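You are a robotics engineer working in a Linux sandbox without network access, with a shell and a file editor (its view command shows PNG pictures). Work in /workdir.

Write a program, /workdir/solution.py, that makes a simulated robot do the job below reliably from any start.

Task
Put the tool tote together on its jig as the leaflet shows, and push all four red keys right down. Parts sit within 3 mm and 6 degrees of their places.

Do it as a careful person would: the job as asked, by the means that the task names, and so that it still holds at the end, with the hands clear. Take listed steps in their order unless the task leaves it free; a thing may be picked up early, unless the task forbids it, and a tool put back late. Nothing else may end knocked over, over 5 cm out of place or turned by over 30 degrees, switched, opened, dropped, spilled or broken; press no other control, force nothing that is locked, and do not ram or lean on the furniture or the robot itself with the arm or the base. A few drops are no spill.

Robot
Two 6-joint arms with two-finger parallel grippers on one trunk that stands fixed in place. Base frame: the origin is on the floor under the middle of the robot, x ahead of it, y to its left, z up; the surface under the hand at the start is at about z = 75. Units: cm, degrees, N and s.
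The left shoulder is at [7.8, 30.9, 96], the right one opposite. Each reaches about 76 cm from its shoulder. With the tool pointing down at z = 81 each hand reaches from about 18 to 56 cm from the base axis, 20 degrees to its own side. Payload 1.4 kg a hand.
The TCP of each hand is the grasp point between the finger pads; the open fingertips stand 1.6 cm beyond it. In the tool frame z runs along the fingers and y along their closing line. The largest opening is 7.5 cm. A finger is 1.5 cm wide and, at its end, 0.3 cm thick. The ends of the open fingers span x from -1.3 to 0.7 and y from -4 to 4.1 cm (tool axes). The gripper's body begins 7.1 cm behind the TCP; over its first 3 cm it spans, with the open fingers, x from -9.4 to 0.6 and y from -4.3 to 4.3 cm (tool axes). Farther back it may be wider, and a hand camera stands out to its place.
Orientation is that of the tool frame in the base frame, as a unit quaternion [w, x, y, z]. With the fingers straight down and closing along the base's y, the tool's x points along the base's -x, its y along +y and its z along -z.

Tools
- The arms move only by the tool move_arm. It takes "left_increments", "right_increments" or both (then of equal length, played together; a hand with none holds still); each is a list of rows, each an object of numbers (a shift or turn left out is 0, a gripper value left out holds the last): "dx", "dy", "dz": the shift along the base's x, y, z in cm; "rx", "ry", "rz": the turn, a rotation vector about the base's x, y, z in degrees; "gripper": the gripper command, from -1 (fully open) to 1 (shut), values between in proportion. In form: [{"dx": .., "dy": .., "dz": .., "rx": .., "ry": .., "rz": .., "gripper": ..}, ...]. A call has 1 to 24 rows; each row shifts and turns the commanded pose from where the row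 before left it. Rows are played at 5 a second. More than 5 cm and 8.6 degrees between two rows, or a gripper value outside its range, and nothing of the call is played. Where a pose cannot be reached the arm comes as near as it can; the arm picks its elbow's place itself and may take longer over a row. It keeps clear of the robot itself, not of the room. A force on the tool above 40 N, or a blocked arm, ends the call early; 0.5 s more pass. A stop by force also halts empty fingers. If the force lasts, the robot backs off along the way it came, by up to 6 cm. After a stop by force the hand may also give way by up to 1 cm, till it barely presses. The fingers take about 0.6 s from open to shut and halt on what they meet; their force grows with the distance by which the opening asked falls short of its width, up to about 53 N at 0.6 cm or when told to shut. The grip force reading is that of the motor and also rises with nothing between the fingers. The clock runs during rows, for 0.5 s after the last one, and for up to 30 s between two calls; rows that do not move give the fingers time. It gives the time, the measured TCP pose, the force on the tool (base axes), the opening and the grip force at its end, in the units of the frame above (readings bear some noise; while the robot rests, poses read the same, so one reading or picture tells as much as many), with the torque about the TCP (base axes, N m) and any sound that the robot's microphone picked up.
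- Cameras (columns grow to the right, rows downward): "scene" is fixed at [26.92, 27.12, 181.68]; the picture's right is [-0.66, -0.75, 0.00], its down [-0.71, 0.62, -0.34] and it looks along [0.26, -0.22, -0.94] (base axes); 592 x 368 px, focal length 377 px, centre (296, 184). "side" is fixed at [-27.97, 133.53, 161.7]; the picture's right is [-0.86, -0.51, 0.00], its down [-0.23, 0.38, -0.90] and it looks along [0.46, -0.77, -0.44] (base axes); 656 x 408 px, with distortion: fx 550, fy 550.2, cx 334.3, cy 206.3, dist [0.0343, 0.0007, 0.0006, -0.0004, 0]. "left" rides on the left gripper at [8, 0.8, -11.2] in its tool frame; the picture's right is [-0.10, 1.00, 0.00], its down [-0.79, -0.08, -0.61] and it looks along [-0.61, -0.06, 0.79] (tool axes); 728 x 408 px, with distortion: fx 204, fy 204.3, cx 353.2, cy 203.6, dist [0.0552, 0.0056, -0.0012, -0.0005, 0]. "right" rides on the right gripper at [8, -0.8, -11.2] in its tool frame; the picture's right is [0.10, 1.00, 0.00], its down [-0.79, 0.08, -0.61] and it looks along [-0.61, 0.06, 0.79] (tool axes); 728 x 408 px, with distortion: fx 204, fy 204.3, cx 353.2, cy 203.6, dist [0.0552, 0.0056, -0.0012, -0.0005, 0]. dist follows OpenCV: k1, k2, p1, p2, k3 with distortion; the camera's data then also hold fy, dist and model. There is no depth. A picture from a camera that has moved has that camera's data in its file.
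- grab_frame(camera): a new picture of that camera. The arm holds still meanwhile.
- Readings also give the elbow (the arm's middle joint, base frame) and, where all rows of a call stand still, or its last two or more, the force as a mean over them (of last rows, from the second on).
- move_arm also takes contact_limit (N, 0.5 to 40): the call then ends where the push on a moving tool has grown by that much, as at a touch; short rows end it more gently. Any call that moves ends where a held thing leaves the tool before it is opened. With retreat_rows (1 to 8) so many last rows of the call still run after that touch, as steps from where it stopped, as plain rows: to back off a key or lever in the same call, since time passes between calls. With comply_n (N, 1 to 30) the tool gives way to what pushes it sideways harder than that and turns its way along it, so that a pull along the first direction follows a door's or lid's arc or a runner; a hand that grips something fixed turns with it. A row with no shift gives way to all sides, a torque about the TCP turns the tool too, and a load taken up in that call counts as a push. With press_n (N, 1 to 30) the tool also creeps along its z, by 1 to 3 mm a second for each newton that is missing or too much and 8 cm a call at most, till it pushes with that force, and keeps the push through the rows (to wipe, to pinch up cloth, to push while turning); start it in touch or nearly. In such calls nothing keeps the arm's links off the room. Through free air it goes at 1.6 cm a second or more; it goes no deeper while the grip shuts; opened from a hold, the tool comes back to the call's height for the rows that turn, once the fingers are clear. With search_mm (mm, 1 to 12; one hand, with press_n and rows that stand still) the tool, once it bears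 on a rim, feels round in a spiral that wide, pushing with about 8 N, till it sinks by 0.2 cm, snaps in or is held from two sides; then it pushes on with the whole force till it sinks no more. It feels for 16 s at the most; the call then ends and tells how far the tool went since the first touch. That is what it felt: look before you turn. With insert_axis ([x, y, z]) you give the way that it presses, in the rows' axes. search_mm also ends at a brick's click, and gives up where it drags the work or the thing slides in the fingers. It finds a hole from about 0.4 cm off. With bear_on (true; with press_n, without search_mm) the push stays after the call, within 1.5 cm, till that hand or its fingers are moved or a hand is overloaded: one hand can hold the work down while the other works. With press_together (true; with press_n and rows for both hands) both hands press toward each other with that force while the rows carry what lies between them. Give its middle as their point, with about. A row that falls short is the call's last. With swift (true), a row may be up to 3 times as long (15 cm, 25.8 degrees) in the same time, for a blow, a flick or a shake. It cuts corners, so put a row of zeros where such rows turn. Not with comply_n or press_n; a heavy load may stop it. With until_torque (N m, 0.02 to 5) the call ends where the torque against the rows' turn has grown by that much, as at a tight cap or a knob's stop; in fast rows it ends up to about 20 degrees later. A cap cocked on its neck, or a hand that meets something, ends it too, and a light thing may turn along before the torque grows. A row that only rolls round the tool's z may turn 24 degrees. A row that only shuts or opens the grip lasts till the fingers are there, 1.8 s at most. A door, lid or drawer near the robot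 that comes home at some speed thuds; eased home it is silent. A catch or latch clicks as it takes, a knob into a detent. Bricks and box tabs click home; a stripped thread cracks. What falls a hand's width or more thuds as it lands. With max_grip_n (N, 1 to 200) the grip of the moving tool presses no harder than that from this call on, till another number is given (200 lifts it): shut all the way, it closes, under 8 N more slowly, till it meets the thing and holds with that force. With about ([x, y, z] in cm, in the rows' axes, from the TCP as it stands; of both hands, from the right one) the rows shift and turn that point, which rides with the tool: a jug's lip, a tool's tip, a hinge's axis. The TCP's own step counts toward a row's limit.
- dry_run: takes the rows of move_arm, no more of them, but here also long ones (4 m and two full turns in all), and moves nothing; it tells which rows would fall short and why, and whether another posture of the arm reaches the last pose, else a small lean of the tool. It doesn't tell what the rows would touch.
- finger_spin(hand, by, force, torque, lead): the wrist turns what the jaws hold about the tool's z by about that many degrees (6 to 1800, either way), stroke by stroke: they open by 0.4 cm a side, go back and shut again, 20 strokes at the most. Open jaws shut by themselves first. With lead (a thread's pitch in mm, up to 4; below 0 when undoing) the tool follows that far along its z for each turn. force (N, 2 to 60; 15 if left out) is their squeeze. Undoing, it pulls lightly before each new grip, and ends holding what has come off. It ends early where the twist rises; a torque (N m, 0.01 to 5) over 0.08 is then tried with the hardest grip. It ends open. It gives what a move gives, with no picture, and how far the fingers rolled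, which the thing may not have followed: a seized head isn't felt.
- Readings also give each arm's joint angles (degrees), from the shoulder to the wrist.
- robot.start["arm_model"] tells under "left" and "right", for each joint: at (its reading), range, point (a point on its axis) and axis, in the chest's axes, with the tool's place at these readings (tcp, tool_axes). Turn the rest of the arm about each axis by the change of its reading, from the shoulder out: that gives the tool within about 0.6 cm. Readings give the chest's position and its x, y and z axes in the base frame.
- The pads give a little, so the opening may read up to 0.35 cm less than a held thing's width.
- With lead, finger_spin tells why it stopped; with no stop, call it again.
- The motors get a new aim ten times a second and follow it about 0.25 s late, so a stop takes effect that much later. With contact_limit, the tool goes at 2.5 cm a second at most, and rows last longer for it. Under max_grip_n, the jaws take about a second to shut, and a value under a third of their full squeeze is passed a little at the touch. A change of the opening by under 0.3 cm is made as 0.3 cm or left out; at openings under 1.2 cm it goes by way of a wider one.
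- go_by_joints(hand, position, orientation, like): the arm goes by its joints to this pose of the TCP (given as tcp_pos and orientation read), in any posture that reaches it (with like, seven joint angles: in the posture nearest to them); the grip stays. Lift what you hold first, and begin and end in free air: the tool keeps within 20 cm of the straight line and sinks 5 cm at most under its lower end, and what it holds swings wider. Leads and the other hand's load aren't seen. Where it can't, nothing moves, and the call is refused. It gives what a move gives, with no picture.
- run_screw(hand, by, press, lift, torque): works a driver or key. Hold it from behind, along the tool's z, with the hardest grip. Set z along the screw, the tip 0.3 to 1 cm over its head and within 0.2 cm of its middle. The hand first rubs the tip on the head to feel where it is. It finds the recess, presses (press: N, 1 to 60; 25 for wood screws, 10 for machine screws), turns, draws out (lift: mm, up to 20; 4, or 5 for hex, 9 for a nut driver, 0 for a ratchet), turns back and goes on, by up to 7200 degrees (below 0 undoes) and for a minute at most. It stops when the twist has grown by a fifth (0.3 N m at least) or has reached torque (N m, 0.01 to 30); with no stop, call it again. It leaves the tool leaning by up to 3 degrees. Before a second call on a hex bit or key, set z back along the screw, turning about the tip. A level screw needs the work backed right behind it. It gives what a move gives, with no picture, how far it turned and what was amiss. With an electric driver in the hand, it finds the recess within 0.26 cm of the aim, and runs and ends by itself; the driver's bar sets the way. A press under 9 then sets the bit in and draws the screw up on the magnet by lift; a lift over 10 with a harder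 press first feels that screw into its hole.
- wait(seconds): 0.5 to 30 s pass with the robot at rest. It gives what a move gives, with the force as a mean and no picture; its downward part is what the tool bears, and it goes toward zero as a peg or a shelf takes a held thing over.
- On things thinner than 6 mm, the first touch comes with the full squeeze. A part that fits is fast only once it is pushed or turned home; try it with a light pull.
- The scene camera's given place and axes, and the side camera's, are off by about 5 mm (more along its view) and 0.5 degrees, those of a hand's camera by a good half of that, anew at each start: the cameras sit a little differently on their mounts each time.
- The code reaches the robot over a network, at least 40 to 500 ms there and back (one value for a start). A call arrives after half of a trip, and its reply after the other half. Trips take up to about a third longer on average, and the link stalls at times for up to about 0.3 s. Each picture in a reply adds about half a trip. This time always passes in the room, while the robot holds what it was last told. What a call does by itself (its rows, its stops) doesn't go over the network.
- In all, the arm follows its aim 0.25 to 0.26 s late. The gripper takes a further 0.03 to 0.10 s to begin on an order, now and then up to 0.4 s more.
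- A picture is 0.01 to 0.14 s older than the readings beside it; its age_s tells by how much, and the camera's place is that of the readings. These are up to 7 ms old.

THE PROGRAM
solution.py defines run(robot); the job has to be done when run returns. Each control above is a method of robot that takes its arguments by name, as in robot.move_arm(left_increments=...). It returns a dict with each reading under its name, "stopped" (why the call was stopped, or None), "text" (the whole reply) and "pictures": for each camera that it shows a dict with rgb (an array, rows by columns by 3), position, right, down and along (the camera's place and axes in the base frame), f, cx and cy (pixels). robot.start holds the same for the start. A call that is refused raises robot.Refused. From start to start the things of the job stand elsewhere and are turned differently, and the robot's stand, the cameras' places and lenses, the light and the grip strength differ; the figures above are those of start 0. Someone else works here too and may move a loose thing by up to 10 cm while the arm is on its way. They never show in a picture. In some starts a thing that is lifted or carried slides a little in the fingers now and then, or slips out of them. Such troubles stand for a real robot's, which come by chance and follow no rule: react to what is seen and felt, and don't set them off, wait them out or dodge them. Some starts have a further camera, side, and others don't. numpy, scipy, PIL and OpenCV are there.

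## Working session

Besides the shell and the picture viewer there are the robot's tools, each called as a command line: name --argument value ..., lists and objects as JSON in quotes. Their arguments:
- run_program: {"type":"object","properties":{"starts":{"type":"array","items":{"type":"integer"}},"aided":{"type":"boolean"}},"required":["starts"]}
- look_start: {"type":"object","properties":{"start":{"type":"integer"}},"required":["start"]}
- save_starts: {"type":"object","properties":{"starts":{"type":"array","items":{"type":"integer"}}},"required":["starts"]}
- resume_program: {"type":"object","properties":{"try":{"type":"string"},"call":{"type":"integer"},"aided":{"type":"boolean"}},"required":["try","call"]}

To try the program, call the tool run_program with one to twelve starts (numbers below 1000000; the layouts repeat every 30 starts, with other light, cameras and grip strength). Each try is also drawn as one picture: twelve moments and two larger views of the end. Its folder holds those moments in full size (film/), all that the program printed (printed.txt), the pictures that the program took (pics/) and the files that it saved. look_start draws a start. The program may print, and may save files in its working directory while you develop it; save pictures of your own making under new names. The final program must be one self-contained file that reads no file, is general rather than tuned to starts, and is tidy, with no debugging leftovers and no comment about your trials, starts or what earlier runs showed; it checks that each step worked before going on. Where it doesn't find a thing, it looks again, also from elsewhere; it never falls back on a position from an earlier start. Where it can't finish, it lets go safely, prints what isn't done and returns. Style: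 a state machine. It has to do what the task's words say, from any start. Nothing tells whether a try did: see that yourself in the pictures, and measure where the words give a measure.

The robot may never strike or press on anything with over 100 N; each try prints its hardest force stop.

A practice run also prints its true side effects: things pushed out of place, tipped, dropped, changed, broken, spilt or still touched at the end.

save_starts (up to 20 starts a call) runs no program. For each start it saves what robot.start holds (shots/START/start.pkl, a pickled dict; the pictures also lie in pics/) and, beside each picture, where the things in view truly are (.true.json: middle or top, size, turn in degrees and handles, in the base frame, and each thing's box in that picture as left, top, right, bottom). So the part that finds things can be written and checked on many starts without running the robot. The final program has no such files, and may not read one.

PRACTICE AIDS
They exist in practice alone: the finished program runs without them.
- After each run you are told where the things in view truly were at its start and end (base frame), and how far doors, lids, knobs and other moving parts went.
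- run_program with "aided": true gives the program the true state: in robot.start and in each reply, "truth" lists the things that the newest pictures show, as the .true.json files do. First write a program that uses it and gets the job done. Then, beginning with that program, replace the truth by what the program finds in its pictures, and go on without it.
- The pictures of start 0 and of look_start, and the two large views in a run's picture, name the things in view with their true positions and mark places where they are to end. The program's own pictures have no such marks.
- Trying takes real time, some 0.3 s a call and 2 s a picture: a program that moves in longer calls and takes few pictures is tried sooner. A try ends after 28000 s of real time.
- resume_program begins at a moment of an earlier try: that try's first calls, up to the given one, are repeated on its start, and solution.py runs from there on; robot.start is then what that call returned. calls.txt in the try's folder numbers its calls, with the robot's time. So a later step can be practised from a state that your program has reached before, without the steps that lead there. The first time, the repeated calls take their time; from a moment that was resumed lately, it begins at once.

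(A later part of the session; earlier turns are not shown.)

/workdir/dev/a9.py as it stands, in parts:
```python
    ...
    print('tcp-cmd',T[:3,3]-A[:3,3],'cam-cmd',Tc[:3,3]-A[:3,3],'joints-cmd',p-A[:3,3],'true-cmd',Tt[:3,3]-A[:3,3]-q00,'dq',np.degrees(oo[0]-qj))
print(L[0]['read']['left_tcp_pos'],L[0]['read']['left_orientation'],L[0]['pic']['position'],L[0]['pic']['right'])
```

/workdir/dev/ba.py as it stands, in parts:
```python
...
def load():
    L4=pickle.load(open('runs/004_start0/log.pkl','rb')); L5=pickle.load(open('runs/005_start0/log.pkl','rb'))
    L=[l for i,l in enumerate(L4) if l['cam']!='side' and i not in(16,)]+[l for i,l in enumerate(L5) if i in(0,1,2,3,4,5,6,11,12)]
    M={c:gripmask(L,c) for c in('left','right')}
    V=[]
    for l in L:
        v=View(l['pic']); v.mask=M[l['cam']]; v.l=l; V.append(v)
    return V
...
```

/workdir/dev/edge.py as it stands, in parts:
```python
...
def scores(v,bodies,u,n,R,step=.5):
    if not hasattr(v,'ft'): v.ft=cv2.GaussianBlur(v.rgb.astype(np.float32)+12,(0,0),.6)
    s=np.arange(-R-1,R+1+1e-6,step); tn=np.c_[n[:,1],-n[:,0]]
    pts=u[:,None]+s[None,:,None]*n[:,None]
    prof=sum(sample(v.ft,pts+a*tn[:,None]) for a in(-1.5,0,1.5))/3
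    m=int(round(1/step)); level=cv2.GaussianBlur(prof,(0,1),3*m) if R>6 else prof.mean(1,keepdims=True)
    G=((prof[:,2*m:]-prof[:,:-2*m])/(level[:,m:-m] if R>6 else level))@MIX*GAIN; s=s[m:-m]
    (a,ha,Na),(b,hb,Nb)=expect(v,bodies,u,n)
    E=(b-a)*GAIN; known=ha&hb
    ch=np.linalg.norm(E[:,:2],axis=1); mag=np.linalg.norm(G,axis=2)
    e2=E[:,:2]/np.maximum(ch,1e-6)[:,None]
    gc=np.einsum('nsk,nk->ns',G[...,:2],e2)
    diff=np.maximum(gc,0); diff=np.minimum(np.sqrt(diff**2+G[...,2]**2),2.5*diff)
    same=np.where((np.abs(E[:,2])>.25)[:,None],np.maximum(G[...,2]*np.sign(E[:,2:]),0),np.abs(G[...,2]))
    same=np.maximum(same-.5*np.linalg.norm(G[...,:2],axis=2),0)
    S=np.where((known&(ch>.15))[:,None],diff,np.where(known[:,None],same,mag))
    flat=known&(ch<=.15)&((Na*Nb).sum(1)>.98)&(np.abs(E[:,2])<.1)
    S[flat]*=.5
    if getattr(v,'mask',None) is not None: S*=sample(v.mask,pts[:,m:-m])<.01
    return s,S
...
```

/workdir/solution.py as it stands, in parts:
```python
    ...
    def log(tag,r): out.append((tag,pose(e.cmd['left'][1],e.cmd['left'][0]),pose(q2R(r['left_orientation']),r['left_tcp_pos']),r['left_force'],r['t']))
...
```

View /workdir/v/a.png

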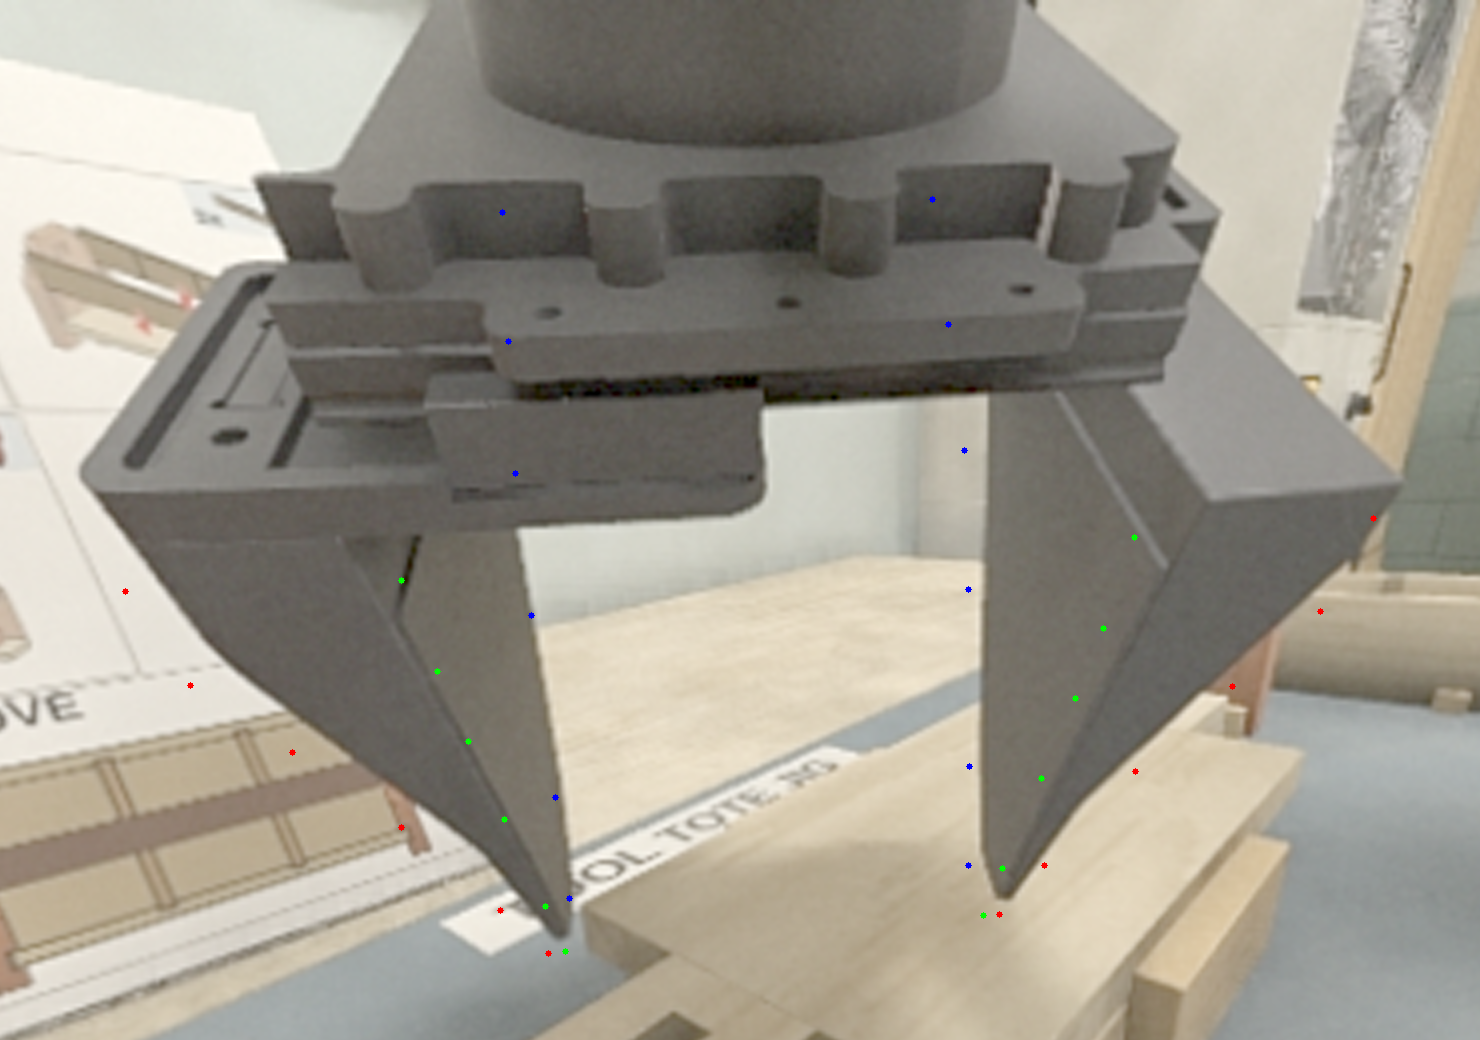

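```bash
mkdir -p /workdir/src; cd /workdir/src; df -h /workdir | tail -1
cat > 10_geometry.py <<'EOF'
"""Puts the tool tote together on its jig, in the order of the leaflet.

The parts and the jig are modelled as solids. Every picture of a hand camera is matched against
these solids, which tells where the parts are and how far each arm is from its readings.
Lengths are in cm. Poses are 4 x 4 matrices in the jig's frame: the origin lies on the board under
the middle of the tote, x points away from the robot, y to its left and z up.
"""
import itertools

import cv2
import numpy as np
from scipy.spatial import cKDTree
from scipy.spatial.transform import Rotation

DEG = np.pi / 180
X, Y, Z = np.eye(3)


# ---------------------------------------------------------------- rigid motions

def pose(turn=np.eye(3), place=(0, 0, 0)):
    place = np.asarray(place, float)
    out = np.zeros(np.broadcast_shapes(turn.shape[:-2], place.shape[:-1]) + (4, 4))
    out[..., :3, :3], out[..., :3, 3], out[..., 3, 3] = turn, place, 1
    return out


def shift(*place):
    return pose(place=place if len(place) == 3 else place[0])


def spin(axis, angle):
    """Turn about the x, y or z axis by an angle, or by each of many angles."""
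    i, j = {"x": (1, 2), "y": (2, 0), "z": (0, 1)}[axis]
    out = np.tile(np.eye(4), np.shape(angle) + (1, 1))
    out[..., i, i] = out[..., j, j] = np.cos(angle)
    out[..., j, i], out[..., i, j] = np.sin(angle), -np.sin(angle)
    return out


def inverse(frame):
    back = np.swapaxes(frame[..., :3, :3], -1, -2)
    return pose(back, -(back @ frame[..., :3, 3:])[..., 0])


def carry(frame, points):
    """Points given in a frame, or in each of many frames, as seen from outside it."""
    return points @ np.swapaxes(frame[..., :3, :3], -1, -2) + frame[..., None, :3, 3]


def twist(step):
    """The motion that shifts by step[:3] and turns by the rotation vector step[3:]."""
    step = np.asarray(step, float)
    return pose(Rotation.from_rotvec(step[..., 3:]).as_matrix(), step[..., :3])


def apart(frame, reference):
    """Shift and rotation vector, in the outer axes, that take the reference to the frame."""
    turn = Rotation.from_matrix(frame[:3, :3] @ reference[:3, :3].T)
    return np.r_[frame[:3, 3] - reference[:3, 3], turn.as_rotvec()]


def between(start, end, shares):
    step = np.outer(shares, apart(end, start))
    return pose(twist(step)[:, :3, :3] @ start[:3, :3], start[:3, 3] + step[:, :3])


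def adjoint(frame):
    """Turns a small motion in the frame's own axes into one about the outer origin."""
    turn = frame[:3, :3]
    return np.block([[turn, np.cross(frame[:3, 3], turn.T).T], [np.zeros((3, 3)), turn]])


def spread(shifts, turns):
    """Six standard deviations from shifts in cm and turns in degrees."""
    return np.r_[np.ones(3) * shifts, np.ones(3) * turns * DEG]


def tool_at(place, heading, lean, roll=0):
    """A tool that points down and leans its tips toward the heading; the camera trails."""
    return (shift(place) @ spin("z", heading * DEG) @ spin("y", (180 - lean) * DEG)
            @ spin("z", roll * DEG))


# ---------------------------------------------------------------- solids

MIRROR_ONE = ((1, 1), (-1, 1))
MIRROR_BOTH = ((1, 1), (-1, 1), (1, -1), (-1, -1))


def box(x0, x1, y0, y1, z0, z1):
    """A convex solid, as rows of outward normal and distance."""
    limits = np.sort([[x0, x1], [y0, y1], [z0, z1]])
    return np.vstack([np.c_[-np.eye(3), -limits[:, 0]], np.c_[np.eye(3), limits[:, 1]]])


def bevel(solid, plane, start, end, mirrors=((1, 1),)):
    """Cuts off what lies beyond a line drawn in the plane of two axes."""
    axes = ["xyz".index(axis) for axis in plane]
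    middle = corners(solid).mean(0)[axes]
    for mirror in mirrors:
        a, b = np.multiply(start, mirror), np.multiply(end, mirror)
        normal = np.array([b[1] - a[1], a[0] - b[0]]) / np.linalg.norm(b - a)
        normal *= np.sign(normal @ (a - middle))
        face = np.zeros(4)
        face[axes], face[3] = normal, normal @ a
        solid = np.vstack([solid, face])
    return solid


def corners(solid):
    triples = solid[np.array(list(itertools.combinations(range(len(solid)), 3)))]
    triples = triples[np.abs(np.linalg.det(triples[..., :3])) > 1e-6]
    points = np.linalg.solve(triples[..., :3], triples[..., 3:])[..., 0]
    return np.unique(points[(points @ solid[:, :3].T <= solid[:, 3] + 1e-7).all(1)].round(8), axis=0)


def has_volume(solid):
    points = corners(solid)
    return len(points) > 3 and (solid[:, 3] - solid[:, :3] @ points.mean(0)).min() > 1e-3


def carve(solid, holes):
    """The convex pieces that remain of a solid once the holes are taken out of it."""
    pieces = [solid]
    for hole in holes:
        hit = [piece for piece in pieces if has_volume(np.vstack([piece, hole]))]
        pieces = [piece for piece in pieces if not any(piece is other for other in hit)]
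        for piece, k in itertools.product(hit, range(len(hole))):
            rest = np.unique(np.vstack([piece, hole[:k], -hole[k]]), axis=0)
            if has_volume(rest):
                touching = np.abs(corners(rest) @ rest[:, :3].T - rest[:, 3]) < 1e-6
                pieces.append(rest[touching.sum(0) >= 3])
    return pieces


class Shape:
    """A union of convex pieces, with points along its real edges."""

    def __init__(self, pieces, material, pitch=0.25):
        self.material = material
        most = max(map(len, pieces))
        self.faces = np.array([np.resize(piece, (most, 4)) for piece in pieces])
        self.corners = [corners(piece) for piece in pieces]
        self.low, self.high = np.vstack(self.corners).min(0), np.vstack(self.corners).max(0)
        self.points, self.tangents, self.lengths = self.trace_edges(pieces, pitch)
        cells = np.floor(self.points / 0.8)
        self.outline = self.points[np.unique(cells, axis=0, return_index=True)[1]]

    def trace_edges(self, pieces, pitch):
        rows = []
        for piece, points in zip(pieces, self.corners):
            on_face = np.abs(points @ piece[:, :3].T - piece[:, 3]) < 1e-6
            for i, j in itertools.combinations(range(len(piece)), 2):
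                ends = points[on_face[:, i] & on_face[:, j]]
                length = np.linalg.norm(ends[-1] - ends[0]) if len(ends) == 2 else 0
                if length > 0.1:
                    count = max(1, round(length / pitch))
                    tangent = (ends[1] - ends[0]) / length
                    rows += [np.r_[ends[0] + (k + 0.5) * length / count * tangent, tangent,
                                   piece[i, :3], length / count] for k in range(count)]
        points, tangents, normals, lengths = np.split(np.array(rows), [3, 6, 9], axis=1)
        angles = (np.arange(72)[:, None, None] + 0.5) * 5 * DEG
        rings = points + 0.01 * (normals * np.cos(angles) + np.cross(tangents, normals) * np.sin(angles))
        filled = (self.distance(rings.reshape(-1, 3)) < 0).reshape(72, -1).sum(0)
        real = (np.abs(filled - 36) > 1) & (filled < 70)
        for i, j in sorted(cKDTree(points).query_pairs(0.6 * pitch)):
            in_line = np.linalg.norm(np.cross(points[i] - points[j], tangents[i])) < 1e-4
            if real[i] and in_line and abs(tangents[i] @ tangents[j]) > 0.999:
                real[j] = False
        return points[real], tangents[real], lengths[real, 0]

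    def distance(self, points):
        """Below zero inside; outside it never overstates the gap."""
        return np.min([(points @ faces[:, :3].T - faces[:, 3]).max(1) for faces in self.faces], axis=0)

    def cast(self, origins, rays):
        """How far along each ray the shape is met, and the normal of the face there."""
        reach, normals = np.full(len(rays), np.inf), np.zeros((len(rays), 3))
        origins = np.broadcast_to(origins, rays.shape)
        with np.errstate(divide="ignore", invalid="ignore"):
            a, b = (self.low - origins) / rays, (self.high - origins) / rays
            k = np.flatnonzero(np.maximum(np.minimum(a, b).max(1), 0) <= np.maximum(a, b).min(1))
            if not len(k):
                return reach, normals
            flat, size = self.faces.reshape(-1, 4), (len(k), *self.faces.shape[:2])
            rate = (rays[k] @ flat[:, :3].T).reshape(size)
            meet = (flat[:, 3] - origins[k] @ flat[:, :3].T).reshape(size) / rate
        entries = np.where(rate < 0, meet, -np.inf)
        entry, leave = entries.max(2), np.where(rate >= 0, meet, np.inf).min(2)
        entry[~((entry <= leave) & (entry > 0))] = np.inf
        each, piece = np.arange(len(k)), entry.argmin(1)
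        reach[k] = entry[each, piece]
        normals[k] = self.faces[piece, entries[each, piece].argmax(1), :3]
        return reach, normals

EOF
cat > 20_shapes.py <<'EOF'

# ---------------------------------------------------------------- the kit, the jig and the hand

TABLE_HEIGHT = 75.0
BOARD_THICKNESS = 1.1
FLOOR = 3.8
END_Y, SIDE_X, DIVIDER_Y, KEY_Y, HANDLE_Z = 10.7, 5.0, 3.5, 12.1, 12.2
KEY_NECK = 0.2
RACK = (-10.0, 26.5)


def bottom_shape():
    tenons = bevel(box(-2, 2, -15, 15, 2.4, FLOOR), "xy", (1.78, 15), (2, 14.7), MIRROR_BOTH)
    tenons = bevel(tenons, "yz", (15, 3.6), (14.7, FLOOR), MIRROR_ONE)
    tenons = bevel(tenons, "yz", (15, 2.6), (14.7, 2.4), MIRROR_ONE)
    holes = [box(-0.53, 0.53, 11.3 * s, 12.9 * s, 0, 9) for s in (1, -1)]
    cleats = [box(-4.7, 4.7, 6.15 * s, 7.2 * s, 1.5, 2.4) for s in (1, -1)]
    return Shape(carve(tenons, [box(-9, 9, -10, 10, 0, 9)] + holes)
                 + [box(-5.5, 5.5, -10, 10, 2.4, FLOOR)] + cleats, "pine")


def end_shape():
    """Stands on its origin, with its grooves toward -y."""
    panel = bevel(box(-6.6, 6.6, -0.7, 0.7, 0, 14.6), "xz", (2.6, 14.6), (6.6, 9), MIRROR_ONE)
    grooves = [box(4.46 * s, 5.54 * s, -2, -0.2, 3.75, 20) for s in (1, -1)]
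    holes = [box(-3.6, 3.6, -2, 2, -1, 1), box(-2.05, 2.05, -2, 2, 2.35, 3.85),
             box(-1.15, 1.15, -2, 2, 11.35, 13.05)]
    return Shape(carve(panel, grooves + holes), "cherry")


def side_shape():
    """Stands on its origin, with its grooves toward -y."""
    plank = bevel(box(-10.45, 10.45, -0.5, 0.5, 0, 5), "xz", (10.25, 0), (10.45, 0.3), MIRROR_ONE)
    return Shape(carve(plank, [box(3.06 * s, 3.94 * s, -2, -0.1, -1, 9) for s in (1, -1)]), "pine")


def divider_shape():
    plate = bevel(box(-4.85, 4.85, -0.4, 0.4, 0, 4.8), "xz", (4.65, 0), (4.85, 0.3), MIRROR_ONE)
    return Shape([bevel(plate, "xz", (4.7, 4.8), (4.85, 4.55), MIRROR_ONE)], "pine")


def handle_shape():
    bar = bevel(box(-15, 15, -1.1, 1.1, -0.8, 0.8), "xy", (15, 0.85), (14.55, 1.1), MIRROR_BOTH)
    bar = bevel(bar, "xz", (15, 0.57), (14.55, 0.8), MIRROR_BOTH)
    return Shape(carve(bar, [box(11.3 * s, 12.9 * s, -0.53, 0.53, -2, 2) for s in (1, -1)]), "walnut")


def key_shape():
    """The head is up and broad along x."""
    shank = box(-0.5, 0.5, -0.69, 0.69, -2.6, KEY_NECK)
    shank = bevel(shank, "xz", (0.2, -2.6), (0.5, -1.4), MIRROR_ONE)
    shank = bevel(shank, "yz", (0.38, -2.6), (0.69, -1.4), MIRROR_ONE)
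    head = bevel(box(-1.1, 1.1, -0.7, 0.7, KEY_NECK, 2.6), "yz", (0.44, 2.6), (0.7, 2.34), MIRROR_ONE)
    return Shape([shank, head], "red", pitch=0.15)


def holder_shape(inner, outer, slot, width, height):
    return Shape([box(inner * a, outer * a, slot * b, width * b, 0, height) for a, b in MIRROR_BOTH],
                 "pine")


def jig_shapes():
    """Name, shape and place of everything that is fixed to the board."""
    fences = [box(5.6 * s, 6.6 * s, -4, 4, 0, 3.3) for s in (1, -1)]
    pockets = [box(-0.58, 0.58, y - 0.78, y + 0.78, -1, 9) for y in (-7.2, -2.4, 2.4, 7.2)]
    for_end = holder_shape(4.2, 6.2, 0.75, 1.25, 1.4)
    for_side = holder_shape(7.0, 8.2, 0.55, 1.05, 1.0)
    for_divider = holder_shape(2.9, 4.1, 0.45, 0.95, 1.0)
    return [("board", Shape([box(-20, 15, -46, 46, -BOARD_THICKNESS, 0)], "blue", 0.6), (0, 0)),
            ("label", Shape([box(11, 14.1, -10, 10, 0, 0.02)], "white"), (0, 0)),
            ("block", Shape([box(-5.5, 5.5, -6, 6, 0, 2.4)] + fences, "pine"), (0, 0)),
            ("rack", Shape(carve(box(-1.3, 1.3, -9, 9, 0, 3), pockets), "pine"), RACK),
            ("holder", for_end, (5, 22.2)), ("holder", for_end, (5, -22.2)),
            ("holder", for_side, (0, -30)), ("holder", for_side, (0, -36)),
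            ("holder", for_divider, (5, 29)), ("holder", for_divider, (5, 34.5))]


FINGER = dict(near=0.75, tip=1.6, far0=-0.4, far1=-5.1, t0=0.25, t1=0.7, z1=0.0, t2=2.4, z2=-5.0)


def finger_shape(f=FINGER):
    """The finger on the tool's +y side, with its pad at y = 0."""
    blank = bevel(box(-9.4, f["near"], 0, f["t2"], -6.3, f["tip"]), "xz", (f["far0"], f["tip"]), (f["far1"], -4))
    tip = bevel(np.vstack([blank, [0, 0, -1, -f["z1"]]]), "yz", (f["t0"], f["tip"]), (f["t1"], f["z1"]))
    root = bevel(np.vstack([blank, [0, 0, 1, f["z1"]]]), "yz", (f["t1"], f["z1"]), (f["t2"], f["z2"]))
    return Shape([tip, root], "black")


def palm_shape():
    return Shape([box(-9.4, 1.0, -4.5, 4.5, -14, -5.2)], "black", 2.0)


def hand_points(opening):
    """Points on the fingers, the palm, the motor and the camera, in the tool's frame."""
    points = []
    for z, far, thickness in ((1.6, -0.4, 0.3), (1.1, -0.75, 0.4), (0.6, -1.1, 0.55), (0, -1.5, 0.7),
                              (-0.8, -2.1, 0.9), (-1.6, -2.8, 1.1), (-2.4, -3.5, 1.35),
                              (-3.2, -4.2, 1.65), (-4, -5.1, 2), (-4.6, -6, 2.3), (-5.1, -7.2, 2.5),
                              (-5.5, -9.4, 2.5), (-6.2, -9.4, 2.5), (-7, -9.4, 2.5)):
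        across = np.array([opening / 2, opening / 2 + thickness])
        points += itertools.product(np.linspace(far, 0.8, int(0.8 - far) + 2), np.r_[across, -across], [z])
    for x, y, z in itertools.product(np.linspace(-9.4, 0.6, 9), np.linspace(-4.3, 4.3, 9), (-6.2, -7.6, -9)):
        if z > -7 or abs(y) > 4.2 or abs(x + 4.4) > 4.9:
            points.append((x, y, z))
    for angle, z in itertools.product(np.arange(12) * 30 * DEG, np.arange(-10, -20, -1.5)):
        points.append((2.9 * np.cos(angle) - 4.4, 2.9 * np.sin(angle), z))
    strut = np.linspace((-1.5, 0, -13), (8.5, 0, -12.2), 9)
    camera = np.array(list(itertools.product((-1.4, 0, 1.4), (-2.1, -0.7, 0.7, 2.1), (-2.8, -1.4, 0))))
    return np.vstack([points, strut + Y, strut - Y, carry(shift(8, 0, -11.2) @ spin("y", -37.6 * DEG), camera)])

EOF
cat > 30_view.py <<'EOF'

# ---------------------------------------------------------------- pictures

# Log red over green, log green over blue, and log brightness of each material.
TONES = dict(blue=(-0.10, -0.06, -0.35), pine=(0.14, 0.33, 0.15), cherry=(0.48, 0.36, -0.35),
             red=(0.72, 0.30, -0.45), walnut=(0.26, 0.20, -0.6), white=(0.03, 0.06, 0.55),
             black=(0.0, 0.0, -1.0))
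TO_TONE = np.array([[1, 0, 1 / 3], [-1, 1, 1 / 3], [0, -1, 1 / 3]], np.float32)
TONE_WEIGHTS = np.array([2.0, 2.0, 1.0])


def sample(image, pixels):
    flat = pixels.reshape(-1, 2).astype(np.float32)
    grid = np.resize(flat, (len(flat) // 1024 + 1, 1024, 2))
    values = cv2.remap(image, grid[..., 0], grid[..., 1], cv2.INTER_LINEAR, borderMode=cv2.BORDER_REPLICATE)
    return values.reshape(-1, *image.shape[2:])[:len(flat)].reshape(pixels.shape[:-1] + image.shape[2:])


def cast(solids, origin, rays):
    """Distance to the first of the (shape, pose) solids on each ray, its index and its normal."""
    reach, which, normals = np.full(len(rays), np.inf), np.full(len(rays), -1), np.zeros((len(rays), 3))
    for i, (shape, frame) in enumerate(solids):
        turn = frame[:3, :3]
        met, faces = shape.cast((origin - frame[:3, 3]) @ turn, rays @ turn)
        nearer = met < reach
        reach[nearer], which[nearer], normals[nearer] = met[nearer], i, faces[nearer] @ turn.T
    return reach, which, normals


class View:
    """One picture with its lens and the pose of its camera."""

    def __init__(self, picture):
        self.smooth = cv2.GaussianBlur(picture["rgb"].astype(np.float32) + 12, (0, 0), 0.6)
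        self.tone = np.log(self.smooth) @ TO_TONE
        self.size = np.array(self.smooth.shape[1::-1])
        self.focal = np.array([picture["f"], picture.get("fy", picture["f"])])
        self.centre = np.array([picture["cx"], picture["cy"]]) - 0.5
        self.lens = picture.get("dist", (0, 0, 0, 0, 0))
        axes = np.array([picture["right"], picture["down"], picture["along"]]).T
        self.pose = pose(Rotation.from_matrix(axes).as_matrix(), picture["position"])

    def distort(self, flat):
        k1, k2, p1, p2, k3 = self.lens
        a, b = flat[..., 0], flat[..., 1]
        r = a * a + b * b
        gain = 1 + r * (k1 + r * (k2 + r * k3))
        return np.stack([a * gain + 2 * p1 * a * b + p2 * (r + 2 * a * a),
                         b * gain + 2 * p2 * a * b + p1 * (r + 2 * b * b)], -1)

    def project(self, points, camera=None):
        """Pixels of points; what lies behind the camera falls far outside the picture."""
        local = carry(inverse(self.pose if camera is None else camera), points)
        flat = np.where(local[..., 2:] > 0.5, local[..., :2] / np.maximum(local[..., 2:], 0.5), 9)
        return self.distort(np.clip(flat, -9, 9)) * self.focal + self.centre

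    def rays(self, pixels):
        wanted = (pixels - self.centre) / self.focal
        flat = wanted.copy()
        for _ in range(12):
            flat += 0.7 * (wanted - self.distort(flat))
        rays = np.c_[flat, np.ones(len(flat))] @ self.pose[:3, :3].T
        return rays / np.linalg.norm(rays, axis=1, keepdims=True)

    def contains(self, pixels):
        return ((pixels > 2) & (pixels < self.size - 3)).all(-1)

    def grid(self, stride):
        return np.stack(np.meshgrid(*[np.arange(0.0, n, stride) for n in self.size]), -1)

    def gradient(self, points, normals):
        """Pixels that each point's image moves along its normal per cm that the point moves."""
        moved = self.project(points + 0.01 * np.eye(3)[:, None]) - self.project(points)
        return 100 * (moved * normals).sum(2).T

    def edges(self, solids, wanted):
        """Visible edge points, about 3 pixels apart: solid, index, place, pixel and normal."""
        found = []
        for i in wanted:
            shape, frame = solids[i]
            points = carry(frame, shape.points)
            pixels = self.project(points)
            along = 100 * (self.project(carry(frame, shape.points + 0.01 * shape.tangents)) - pixels)
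            scale = np.linalg.norm(along, axis=1)
            share = np.minimum(scale * shape.lengths / 3, 1) * self.contains(pixels)
            k = np.flatnonzero(np.diff(np.floor(np.cumsum(share)), prepend=0) > 0)
            found.append((np.full(len(k), i), k, points[k], pixels[k], along[k, ::-1] * (-1, 1) / scale[k, None]))
        found = [np.concatenate(column) for column in zip(*found)]
        sight = found[2] - self.pose[:3, 3]
        far = np.linalg.norm(sight, axis=1)
        clear = cast(solids, self.pose[:3, 3], sight / far[:, None])[0] > far - 0.03
        return [column[clear] for column in found]

    def expected_step(self, solids, pixels, normals):
        """The change of tone that the model gives across each edge, and whether it knows both sides."""
        both = np.vstack([pixels - 1.2 * normals, pixels + 1.2 * normals])
        _, which, faces = cast(solids, self.pose[:3, 3], self.rays(both))
        tones = np.array([TONES[shape.material] for shape, _ in solids])[which]
        tones[:, 2] += 0.45 * (faces[:, 2] - 1)
        tones, known = tones.reshape(2, -1, 3), (which >= 0).reshape(2, -1).all(0)
        return (tones[1] - tones[0]) * TONE_WEIGHTS, known

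    def find_edges(self, solids, pixels, normals, reach, blind):
        """Offsets and strengths of the three likeliest real edges along each normal."""
        per_pixel = 1 if reach > 6 else 2
        offsets = np.arange(-(reach + 1) * per_pixel, (reach + 1) * per_pixel + 1) / per_pixel
        line = pixels[:, None] + offsets[:, None] * normals[:, None]
        aside = 1.5 * normals[:, None, ::-1] * (1, -1)
        profile = sum(sample(self.smooth, line + k * aside) for k in (-1, 0, 1)) / 3
        inner, span = slice(per_pixel, -per_pixel), 2 * per_pixel
        level = cv2.GaussianBlur(profile, (0, 1), 3 * per_pixel)[:, inner]
        step = (profile[:, span:] - profile[:, :-span]) / level @ TO_TONE * TONE_WEIGHTS
        expected, known = self.expected_step(solids, pixels, normals)
        hue = np.linalg.norm(expected[:, :2], axis=1)
        agreeing = np.maximum(np.einsum("nsk,nk->ns", step[..., :2], expected[:, :2] / (hue[:, None] + 1e-6)), 0)
        coloured = np.minimum(np.hypot(agreeing, step[..., 2]), 2.5 * agreeing)
        shaded = np.where(np.abs(expected[:, 2:]) > 0.25, step[..., 2] * np.sign(expected[:, 2:]), np.abs(step[..., 2]))
        shaded = np.maximum(shaded - 0.5 * np.linalg.norm(step[..., :2], axis=2), 0)
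        score = np.where(known[:, None], np.where(hue[:, None] > 0.15, coloured, shaded), np.linalg.norm(step, axis=2))
        score *= (sample(blind, line[:, inner]) < 0.01) | (sample(blind, pixels) > 1.5)[:, None]
        a, b, c = score[:, :-2], score[:, 1:-1], score[:, 2:]
        peak = (b > a) & (b >= c) & (b > 0.05) & (a > 0) & (c > 0)
        places = offsets[inner][1:-1] + peak * 0.5 * (a - c) / np.minimum(a - 2 * b + c, -1e-9) / per_pixel
        best = np.argsort(-b * peak, axis=1)[:, :3]
        plain = ~known | (hue > 0.15) | (np.abs(expected[:, 2]) > 0.25)
        return np.take_along_axis(places, best, 1), np.take_along_axis(b * peak, best, 1), plain

    def blind_spot(self, solids):
        """2 where the given solids cover the picture, 1 in a rim around that, else 0."""
        cover = np.zeros(self.size[::-1], np.uint8)
        for shape, frame in solids:
            for points in shape.corners:
                pairs = (points[:, None] + points).reshape(-1, 3) / 2
                pixels = self.project(carry(frame, pairs))
                pixels = pixels[(np.abs(pixels) < 2000).all(1)]
                if len(pixels) > 2:
                    cv2.fillConvexPoly(cover, cv2.convexHull(pixels.round().astype(np.int32)), 1)
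        kernel = np.ones((5, 5), np.uint8)
        return (cv2.dilate(cover, kernel) + cv2.erode(cover, kernel)).astype(np.float32)

EOF
cat > ../dev/build.py <<'EOF'
import glob
open('/workdir/dev/tote.py','w').write(''.join(open(f).read() for f in sorted(glob.glob('/workdir/src/*.py'))).rstrip()+'\n')
EOF
cd ..; python dev/build.py; cd dev; OMP_NUM_THREADS=1 python -c "
import time; t=time.time()
from tote import *
print(time.time()-t)
for f in (bottom_shape,end_shape,side_shape,divider_shape,handle_shape,key_shape,finger_shape,palm_shape):
    t=time.time(); s=f(); print(f.__name__,s.faces.shape,len(s.points),len(s.outline),round(time.time()-t,2))
t=time.time(); jig_shapes(); print(time.time()-t, len(hand_points(2)))
"; python - <<'EOF'
import pickle
st=pickle.load(open('/workdir/shots/0/start.pkl','rb'))
for c,p in st['pictures'].items(): print(c,{k:v for k,v in p.items() if k!='rgb'})
EOF
```

```text
/dev/vda        252G  1.8G   80G   3% /
0.2844252586364746
bottom_shape (11, 9, 4) 1312 352 0.11
end_shape (16, 7, 4) 953 226 0.21
side_shape (5, 7, 4) 612 152 0.03
divider_shape (1, 10, 4) 250 72 0.0
handle_shape (7, 10, 4) 726 200 0.06
key_shape (2, 10, 4) 344 44 0.01
finger_shape (2, 9, 4) 403 106 0.01
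palm_shape (1, 6, 4) 52 52 0.0
0.10184192657470703 667
scene {'position': array([ 26.92,  27.12, 181.68]), 'right': array([-0.6584, -0.7527,  0.    ]), 'down': array([-0.7076,  0.619 , -0.3407]), 'along': array([ 0.2565, -0.2244, -0.9402]), 'f': 377.2, 'cx': 296.0, 'cy': 184.0, 'age_s': 0.126}
right {'position': array([ 20.48, -18.21, 111.4 ]), 'right': array([-0.0961,  0.9953,  0.003 ]), 'down': array([0.7879, 0.0742, 0.6113]), 'along': array([ 0.6082,  0.0612, -0.7914]), 'f': 204.0, 'cx': 353.2, 'cy': 203.6, 'fy': 204.3, 'dist': array([ 0.0552,  0.0056, -0.0012, -0.0005,  0.    ]), 'model': 'radial', 'age_s': 0.126}
left {'position': array([ 19.94,  44.03, 111.21]), 'right': array([0.0962, 0.9953, 0.0098]), 'down': array([ 0.7873, -0.0821,  0.611 ]), 'along': array([ 0.609 , -0.0511, -0.7915]), 'f': 204.0, 'cx': 353.2, 'cy': 203.6, 'fy': 204.3, 'dist': array([ 0.0552,  0.0056, -0.0012, -0.0005,  0.    ]), 'model': 'radial', 'age_s': 0.127}
side {'position': array([-27.97, 133.53, 161.7 ]), 'right': array([-0.8601, -0.5102,  0.    ]), 'down': array([-0.2257,  0.3805, -0.8968]), 'along': array([ 0.4575, -0.7713, -0.4424]), 'f': 550.0, 'cx': 334.3, 'cy': 206.3, 'fy': 550.2, 'dist': array([ 0.0343,  0.0007,  0.0006, -0.0004,  0.    ]), 'model': 'radial', 'age_s': 0.098}
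```

```bash
cd /workdir; cat > dev/fing.py <<'EOF'
import sys,pickle; sys.path.insert(0,'dev')
from tote import *
from scipy.optimize import least_squares
np.set_printoptions(precision=2,suppress=True,linewidth=220)
D=[]
for i in range(30):
    st=pickle.load(open(f'shots/{i}/start.pkl','rb'))
    for h in('left','right'):
        v=View(st['pictures'][h]); T=pose(Rotation.from_quat(st[h+'_orientation'],scalar_first=True).as_matrix(),st[h+'_tcp_pos'])
        v.pose=inverse(T)@v.pose; g=cv2.resize(v.smooth.mean(2),None,fx=4,fy=4,interpolation=cv2.INTER_CUBIC)
        pts=[]
        for s in(1,-1):
            tip=(v.project(np.array([[.3,s*3.85,1.6]]))[0]+.5)*4
            x,y=tip.astype(int); roi=g[y-50:y+200,x-170:x+170]; bg=np.median(g[y-60:y-30,x-60:x+60]); fg=np.percentile(roi,15)
            if bg<fg+70: continue
            m=(roi<(bg+fg)/2).astype(np.uint8); c=max(cv2.findContours(m,cv2.RETR_EXTERNAL,cv2.CHAIN_APPROX_NONE)[0],key=len)[:,0]
            c=c[(c[:,0]>2)&(c[:,1]>2)&(c[:,0]<337)&(c[:,1]<247)][::6]
            pts.append((s,(c+(x-170,y-50)+.5)/4-.5))
        if len(pts)==2: D.append((v,pts,st[h+'_width'],i,h))
print(len(D))
def lines(f):
    near,tip,far0,far1,t0,t1,z1,t2,b=f
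    return np.array([(far1,0,-4),(far0,0,tip),(near-b,0,tip),(near-b,t0,tip),(near,t0+(t1-t0)*b/(tip-z1),tip-b),(near,t1,z1),(near,t2,-5)])
def res1(d,f,x):
    v,pts,w=d[:3]; out=[]
    for s,u in pts:
        L=v.project((lines(f)+(0,3.75,0))*(1,s,1),shift(x[:3])@v.pose@twist(np.r_[0,0,0,x[3:]]))
        a,b=L[:-1],L[1:]; e=b-a; t=np.clip(((u[:,None]-a)*e).sum(2)/((e*e).sum(1)+1e-9),0,1); r=u[:,None]-a-t[...,None]*e
        dist=np.linalg.norm(r,axis=2); j=dist.argmin(1); k=np.arange(len(u)); out.append(dist[k,j]*np.sign(r[k,j,0]*e[j,1]-r[k,j,1]*e[j,0]))
    return np.concatenate(out)
f0=np.array([.75,1.6,-.4,-5.1,.25,.7,0,2.4,.2]); f=f0.copy(); sg=np.array([.25]*3+[.006]*3)
Xs=np.zeros((len(D),6))
for it in range(4):
    for k,d in enumerate(D): Xs[k]=least_squares(lambda x:np.r_[res1(d,f,x)*.5,x/sg*.5],Xs[k],loss='cauchy',f_scale=1 if it else 3,x_scale=sg).x
    good=[k for k,d in enumerate(D) if np.mean(np.abs(res1(d,f,Xs[k]))<1)>(.6 if it else .4)]
    m=Xs[good].mean(0); print(len(good),'mean',m[:3],np.degrees(m[3:]),'sd',Xs[good].std(0)[:3])
    Xs[:,:3]-=m[:3]
    f=least_squares(lambda f:np.r_[np.concatenate([res1(D[k],f,Xs[k]) for k in good]),(f-f0)/np.array([.05,.02,.2,.5,.1,.2,.5,.5,.2])],f,loss='cauchy',f_scale=1).x; print(f)
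print([ (D[k][3],D[k][4][0],np.median(np.abs(res1(D[k],f,Xs[k]))).round(2)) for k in good][:12])
for h in('left','right'): print(h,np.mean([Xs[k][:3] for k in good if D[k][4]==h],0),np.mean([D[k][0].pose[:3,3] for k in good if D[k][4]==h],0))
ims=[]
for k in good[:2]:
    v,pts=D[k][:2]; sc=6; im=cv2.resize((255*((v.smooth[:,:,::-1]-12)/255.)**.5).astype(np.uint8),None,fx=sc,fy=sc,interpolation=cv2.INTER_CUBIC)
    for s in(1,-1):
        L=v.project((lines(f)+(0,3.75,0))*(1,s,1),shift(Xs[k][:3])@v.pose@twist(np.r_[0,0,0,Xs[k][3:]]))
        cv2.polylines(im,[((L+.5)*sc-.5).round().astype(np.int32)],False,(0,255,0),1)
    ims.append(im[160*sc:250*sc,230*sc:480*sc][::-1,::-1])
cv2.imwrite('v/a.png',np.vstack(ims))
EOF
OMP_NUM_THREADS=1 python dev/fing.py
```

```text
17
9 mean [0.7  0.16 0.12] [-1.78 -0.56 -0.52] sd [0.26 0.46 0.41]
[  0.02   1.4    0.39 -12.21   1.49  -0.15   1.42   2.39   0.75]
4 mean [-0.31  0.24 -0.24] [-0.44 -0.68  0.  ] sd [0.14 0.24 0.21]
[  0.26   1.41   0.4  -12.21   1.49  -0.22   1.47   2.39   0.75]
4 mean [-0.16  0.18 -0.19] [-0.17 -0.5  -0.06] sd [0.13 0.22 0.21]
[  0.27   1.47   0.56 -12.22   1.49  -0.2    1.5    2.46   0.78]
3 mean [-0.07  0.19 -0.2 ] [-0.19 -0.49  0.09] sd [0.13 0.25 0.22]
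[  0.27   1.48   0.56 -12.22   1.49  -0.22   1.51   2.45   0.78]
[(3, 'l', np.float64(2.58)), (12, 'r', np.float64(2.41)), (20, 'l', np.float64(2.21))]
left [ 0.01  0.1  -0.12] [  8.02   0.81 -11.19]
right [-0.01 -0.19  0.24] [  7.99  -0.77 -11.14]
```

View /workdir/v/a.png

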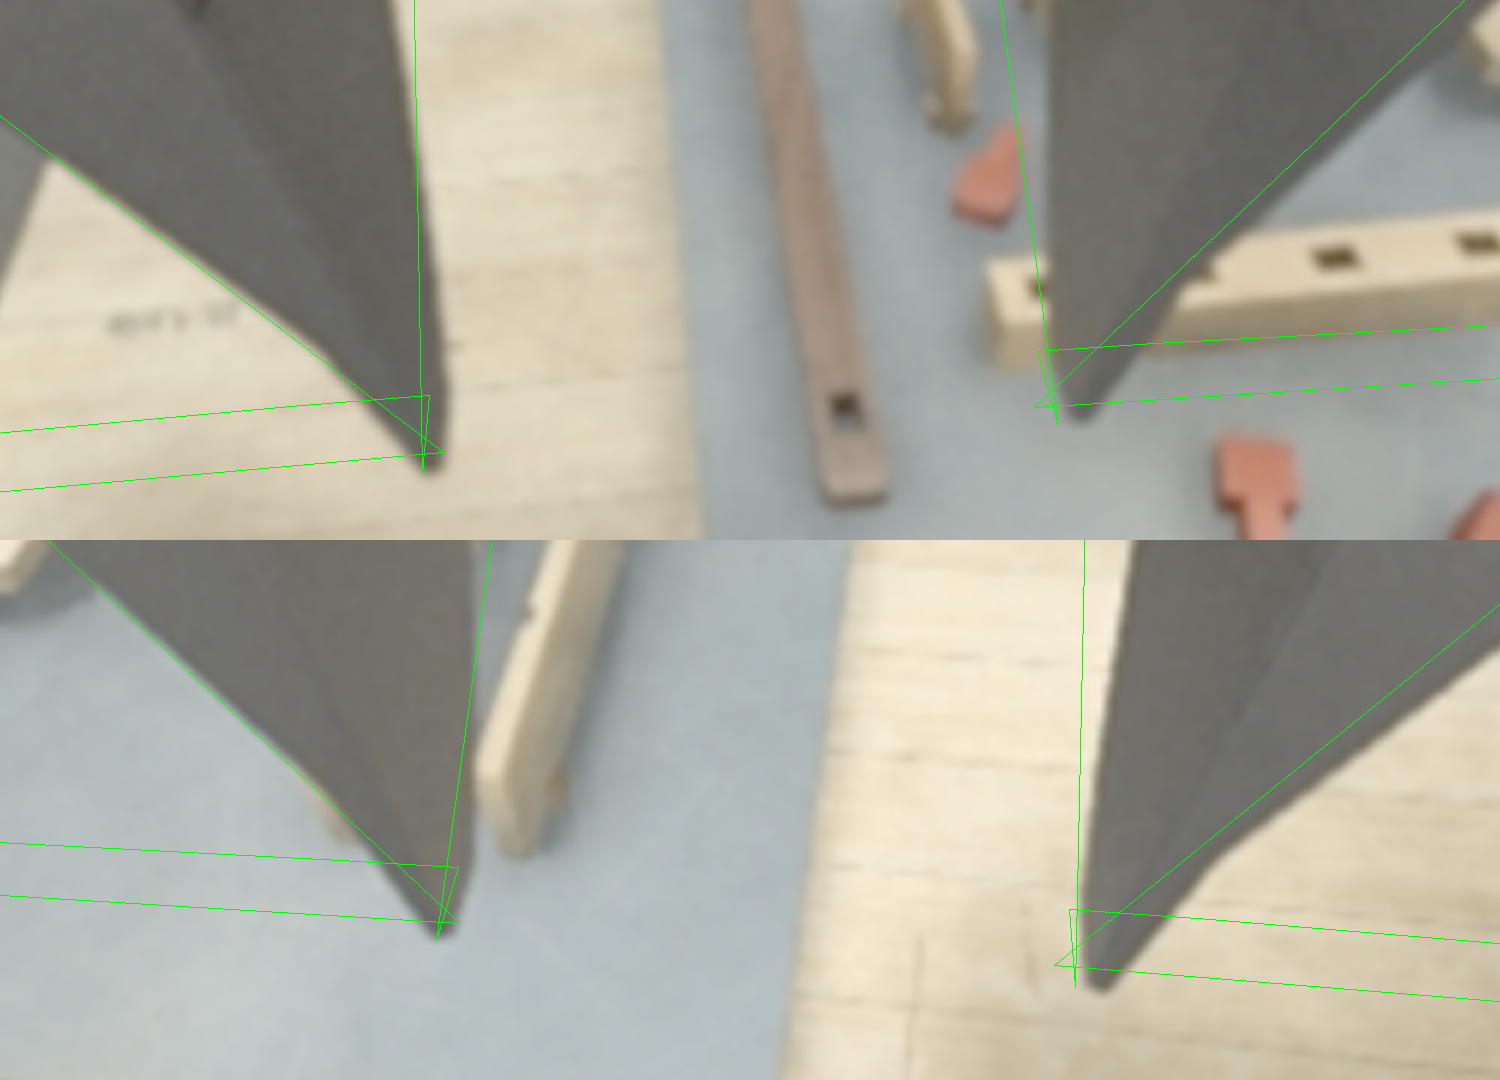

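```bash
cd /workdir; cat > dev/fing.py <<'EOF'
import sys,pickle; sys.path.insert(0,'dev')
from tote import *
from scipy.optimize import least_squares
np.set_printoptions(precision=2,suppress=True,linewidth=220)
D=[]
for i in range(30):
    st=pickle.load(open(f'shots/{i}/start.pkl','rb'))
    for h in('left','right'):
        v=View(st['pictures'][h]); T=pose(Rotation.from_quat(st[h+'_orientation'],scalar_first=True).as_matrix(),st[h+'_tcp_pos'])
        v.pose=inverse(T)@v.pose; v.g=v.tone[...,2].copy(); del v.tone; D.append((v,i,h))
NS=[14,4,1,6,20]
def pts(f):
    far1,xa,za,xt,t0,near,t1,z1,t2=f
    L=np.array([(far1,0,-3),(xa,0,za),(xt,0,1.6),(xt,t0,1.6),(near,t1,z1),(near,t2,-4)])+(0,3.75,0)
    P=np.vstack([a+np.outer((np.arange(n)+.5)/n,b-a) for a,b,n in zip(L,L[1:],NS)]); T=np.vstack([[b-a]*n for a,b,n in zip(L,L[1:],NS)])
    return np.vstack([P,P*(1,-1,1)]),np.vstack([T,-T*(1,-1,1)]),L
cam=lambda v,x:shift(x[:3])@v.pose@twist(np.r_[0,0,0,x[3:]])
def meas(v,f,x,R):
    P,T,_=pts(f); u=v.project(P,cam(v,x)); t=v.project(P+.01*T,cam(v,x))-u; n=t[:,::-1]*(1,-1); n/=np.linalg.norm(n,axis=1)[:,None]
    c=v.project(np.array([[-.5,3.9,-1.5]]),cam(v,x))[0]; n*=np.sign((u[5]-c)@n[5])
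    s=np.arange(-R,R+.1,.25); L=u[:,None]+s[:,None]*n[:,None]; G=sample(v.smooth,L+.75*n[:,None]).mean(2)-sample(v.smooth,L-.75*n[:,None]).mean(2)
    dark=sample(v.smooth,L-2*n[:,None]).max(2)<95; G=G*dark
    j=G.argmax(1); ok=(G.max(1)>12)&(j>0)&(j<len(s)-1)
    return u+s[j][:,None]*n,n,ok
def res(v,f,x,m): return ((v.project(pts(f)[0],cam(v,x))-m[0])*m[1]).sum(1)*m[2]
f0=np.array([-4.1,-.6,1.2,.4,.25,.75,.6,0,2.0]); f=f0.copy(); sg=np.array([.3]*3+[.006]*3); Xs=np.zeros((len(D),6))
for R in (10,6,4,3,2,2):
    M=[meas(d[0],f,x,R) for d,x in zip(D,Xs)]
    for k,d in enumerate(D): Xs[k]=least_squares(lambda x:np.r_[res(d[0],f,x,M[k]),x/sg*.3],Xs[k],loss='cauchy',f_scale=R/5,x_scale=sg).x
    good=[k for k,d in enumerate(D) if np.mean((np.abs(res(d[0],f,Xs[k],M[k]))<R/3)&M[k][2])>.6]
    m=Xs[good].mean(0); print(len(good),'mean',m[:3],np.degrees(m[3:]),'sd',Xs[good].std(0)[:3])
    Xs-=m*(1,0,1,0,0,0)
    f=least_squares(lambda f:np.r_[np.concatenate([res(D[k][0],f,Xs[k],M[k]) for k in good]),(f-f0)/np.array([.5,.2,.3,.2,.1,.02,.2,.5,.5])],f,loss='cauchy',f_scale=R/5).x; print(f)
print(np.median([res(D[k][0],f,Xs[k],M[k]) for k in good],0).round(1))
for h in('left','right'): print(h,np.mean([Xs[k][:3] for k in good if D[k][2]==h],0))
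ims=[]
for k in good[:2]:
    v=D[k][0]; sc=6; im=cv2.resize((255*((v.smooth[:,:,::-1]-12)/255.)**.5).astype(np.uint8),None,fx=sc,fy=sc,interpolation=cv2.INTER_CUBIC)
    for s in(1,-1):
        L=v.project(pts(f)[2]*(1,s,1),cam(v,Xs[k]))
        cv2.polylines(im,[((L+.5)*sc-.5).round().astype(np.int32)],False,(0,255,0),1)
    ims.append(im[160*sc:230*sc,230*sc:480*sc][::-1,::-1])
cv2.imwrite('v/a.png',np.vstack(ims))
EOF
OMP_NUM_THREADS=1 python dev/fing.py
```

```text
57 mean [0.31 0.1  0.29] [-0.91 -0.3   0.02] sd [0.27 0.23 0.33]
[-3.67 -1.11  0.99  0.25  0.38  0.54  0.09  0.36  1.82]
59 mean [0.21 0.05 0.24] [-2.19 -0.13  0.02] sd [0.28 0.18 0.26]
[-3.78 -1.51  0.62 -0.14  0.44  0.37  0.25 -0.23  1.67]
59 mean [0.01 0.03 0.06] [-2.29 -0.08  0.01] sd [0.27 0.18 0.27]
[-3.77 -1.63  0.47 -0.18  0.41  0.47  0.32 -0.95  1.56]
59 mean [0.01 0.04 0.04] [-2.38 -0.1   0.01] sd [0.27 0.16 0.27]
[-3.76 -1.72  0.37 -0.22  0.41  0.52  0.44 -1.59  1.51]
59 mean [-0.01  0.05  0.01] [-2.33 -0.16  0.02] sd [0.26 0.17 0.27]
[-3.76 -1.74  0.35 -0.21  0.41  0.54  0.52 -1.88  1.5 ]
59 mean [-0.01  0.06 -0.  ] [-2.27 -0.19  0.04] sd [0.26 0.17 0.27]
[-3.75 -1.73  0.37 -0.19  0.41  0.56  0.54 -1.93  1.5 ]
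[ 0.2  0.2  0.   0.   0.   0.   0.  -0.  -0.  -0.  -0.  -0.   0.   0.2  0.  -0.2 -0.   1.2  0.1 -0.   0.   0.   0.1  0.   0.1 -0.1 -0.   0.1  0.   0.  -0.   0.  -0.   0.   0.   0.   0.   0.   0.   0.   0.   0.   0.
  0.  -0.1  0.1 -0.  -0.  -0.  -0.  -0.  -0.  -0.  -0.  -0.1 -0.1 -0.   0.   0.2  0.  -0.2 -0.   1.2  0.1 -0.  -0.1 -0.  -0.  -0.1  0.  -0.3 -0.  -0.  -0.  -0.  -0.  -0.   0.  -0.   0.   0.   0.   0.   0.   0.   0.
  0.   0.   0.   0. ]
left [0.01 0.01 0.01]
right [-0.01  0.12 -0.01]
```

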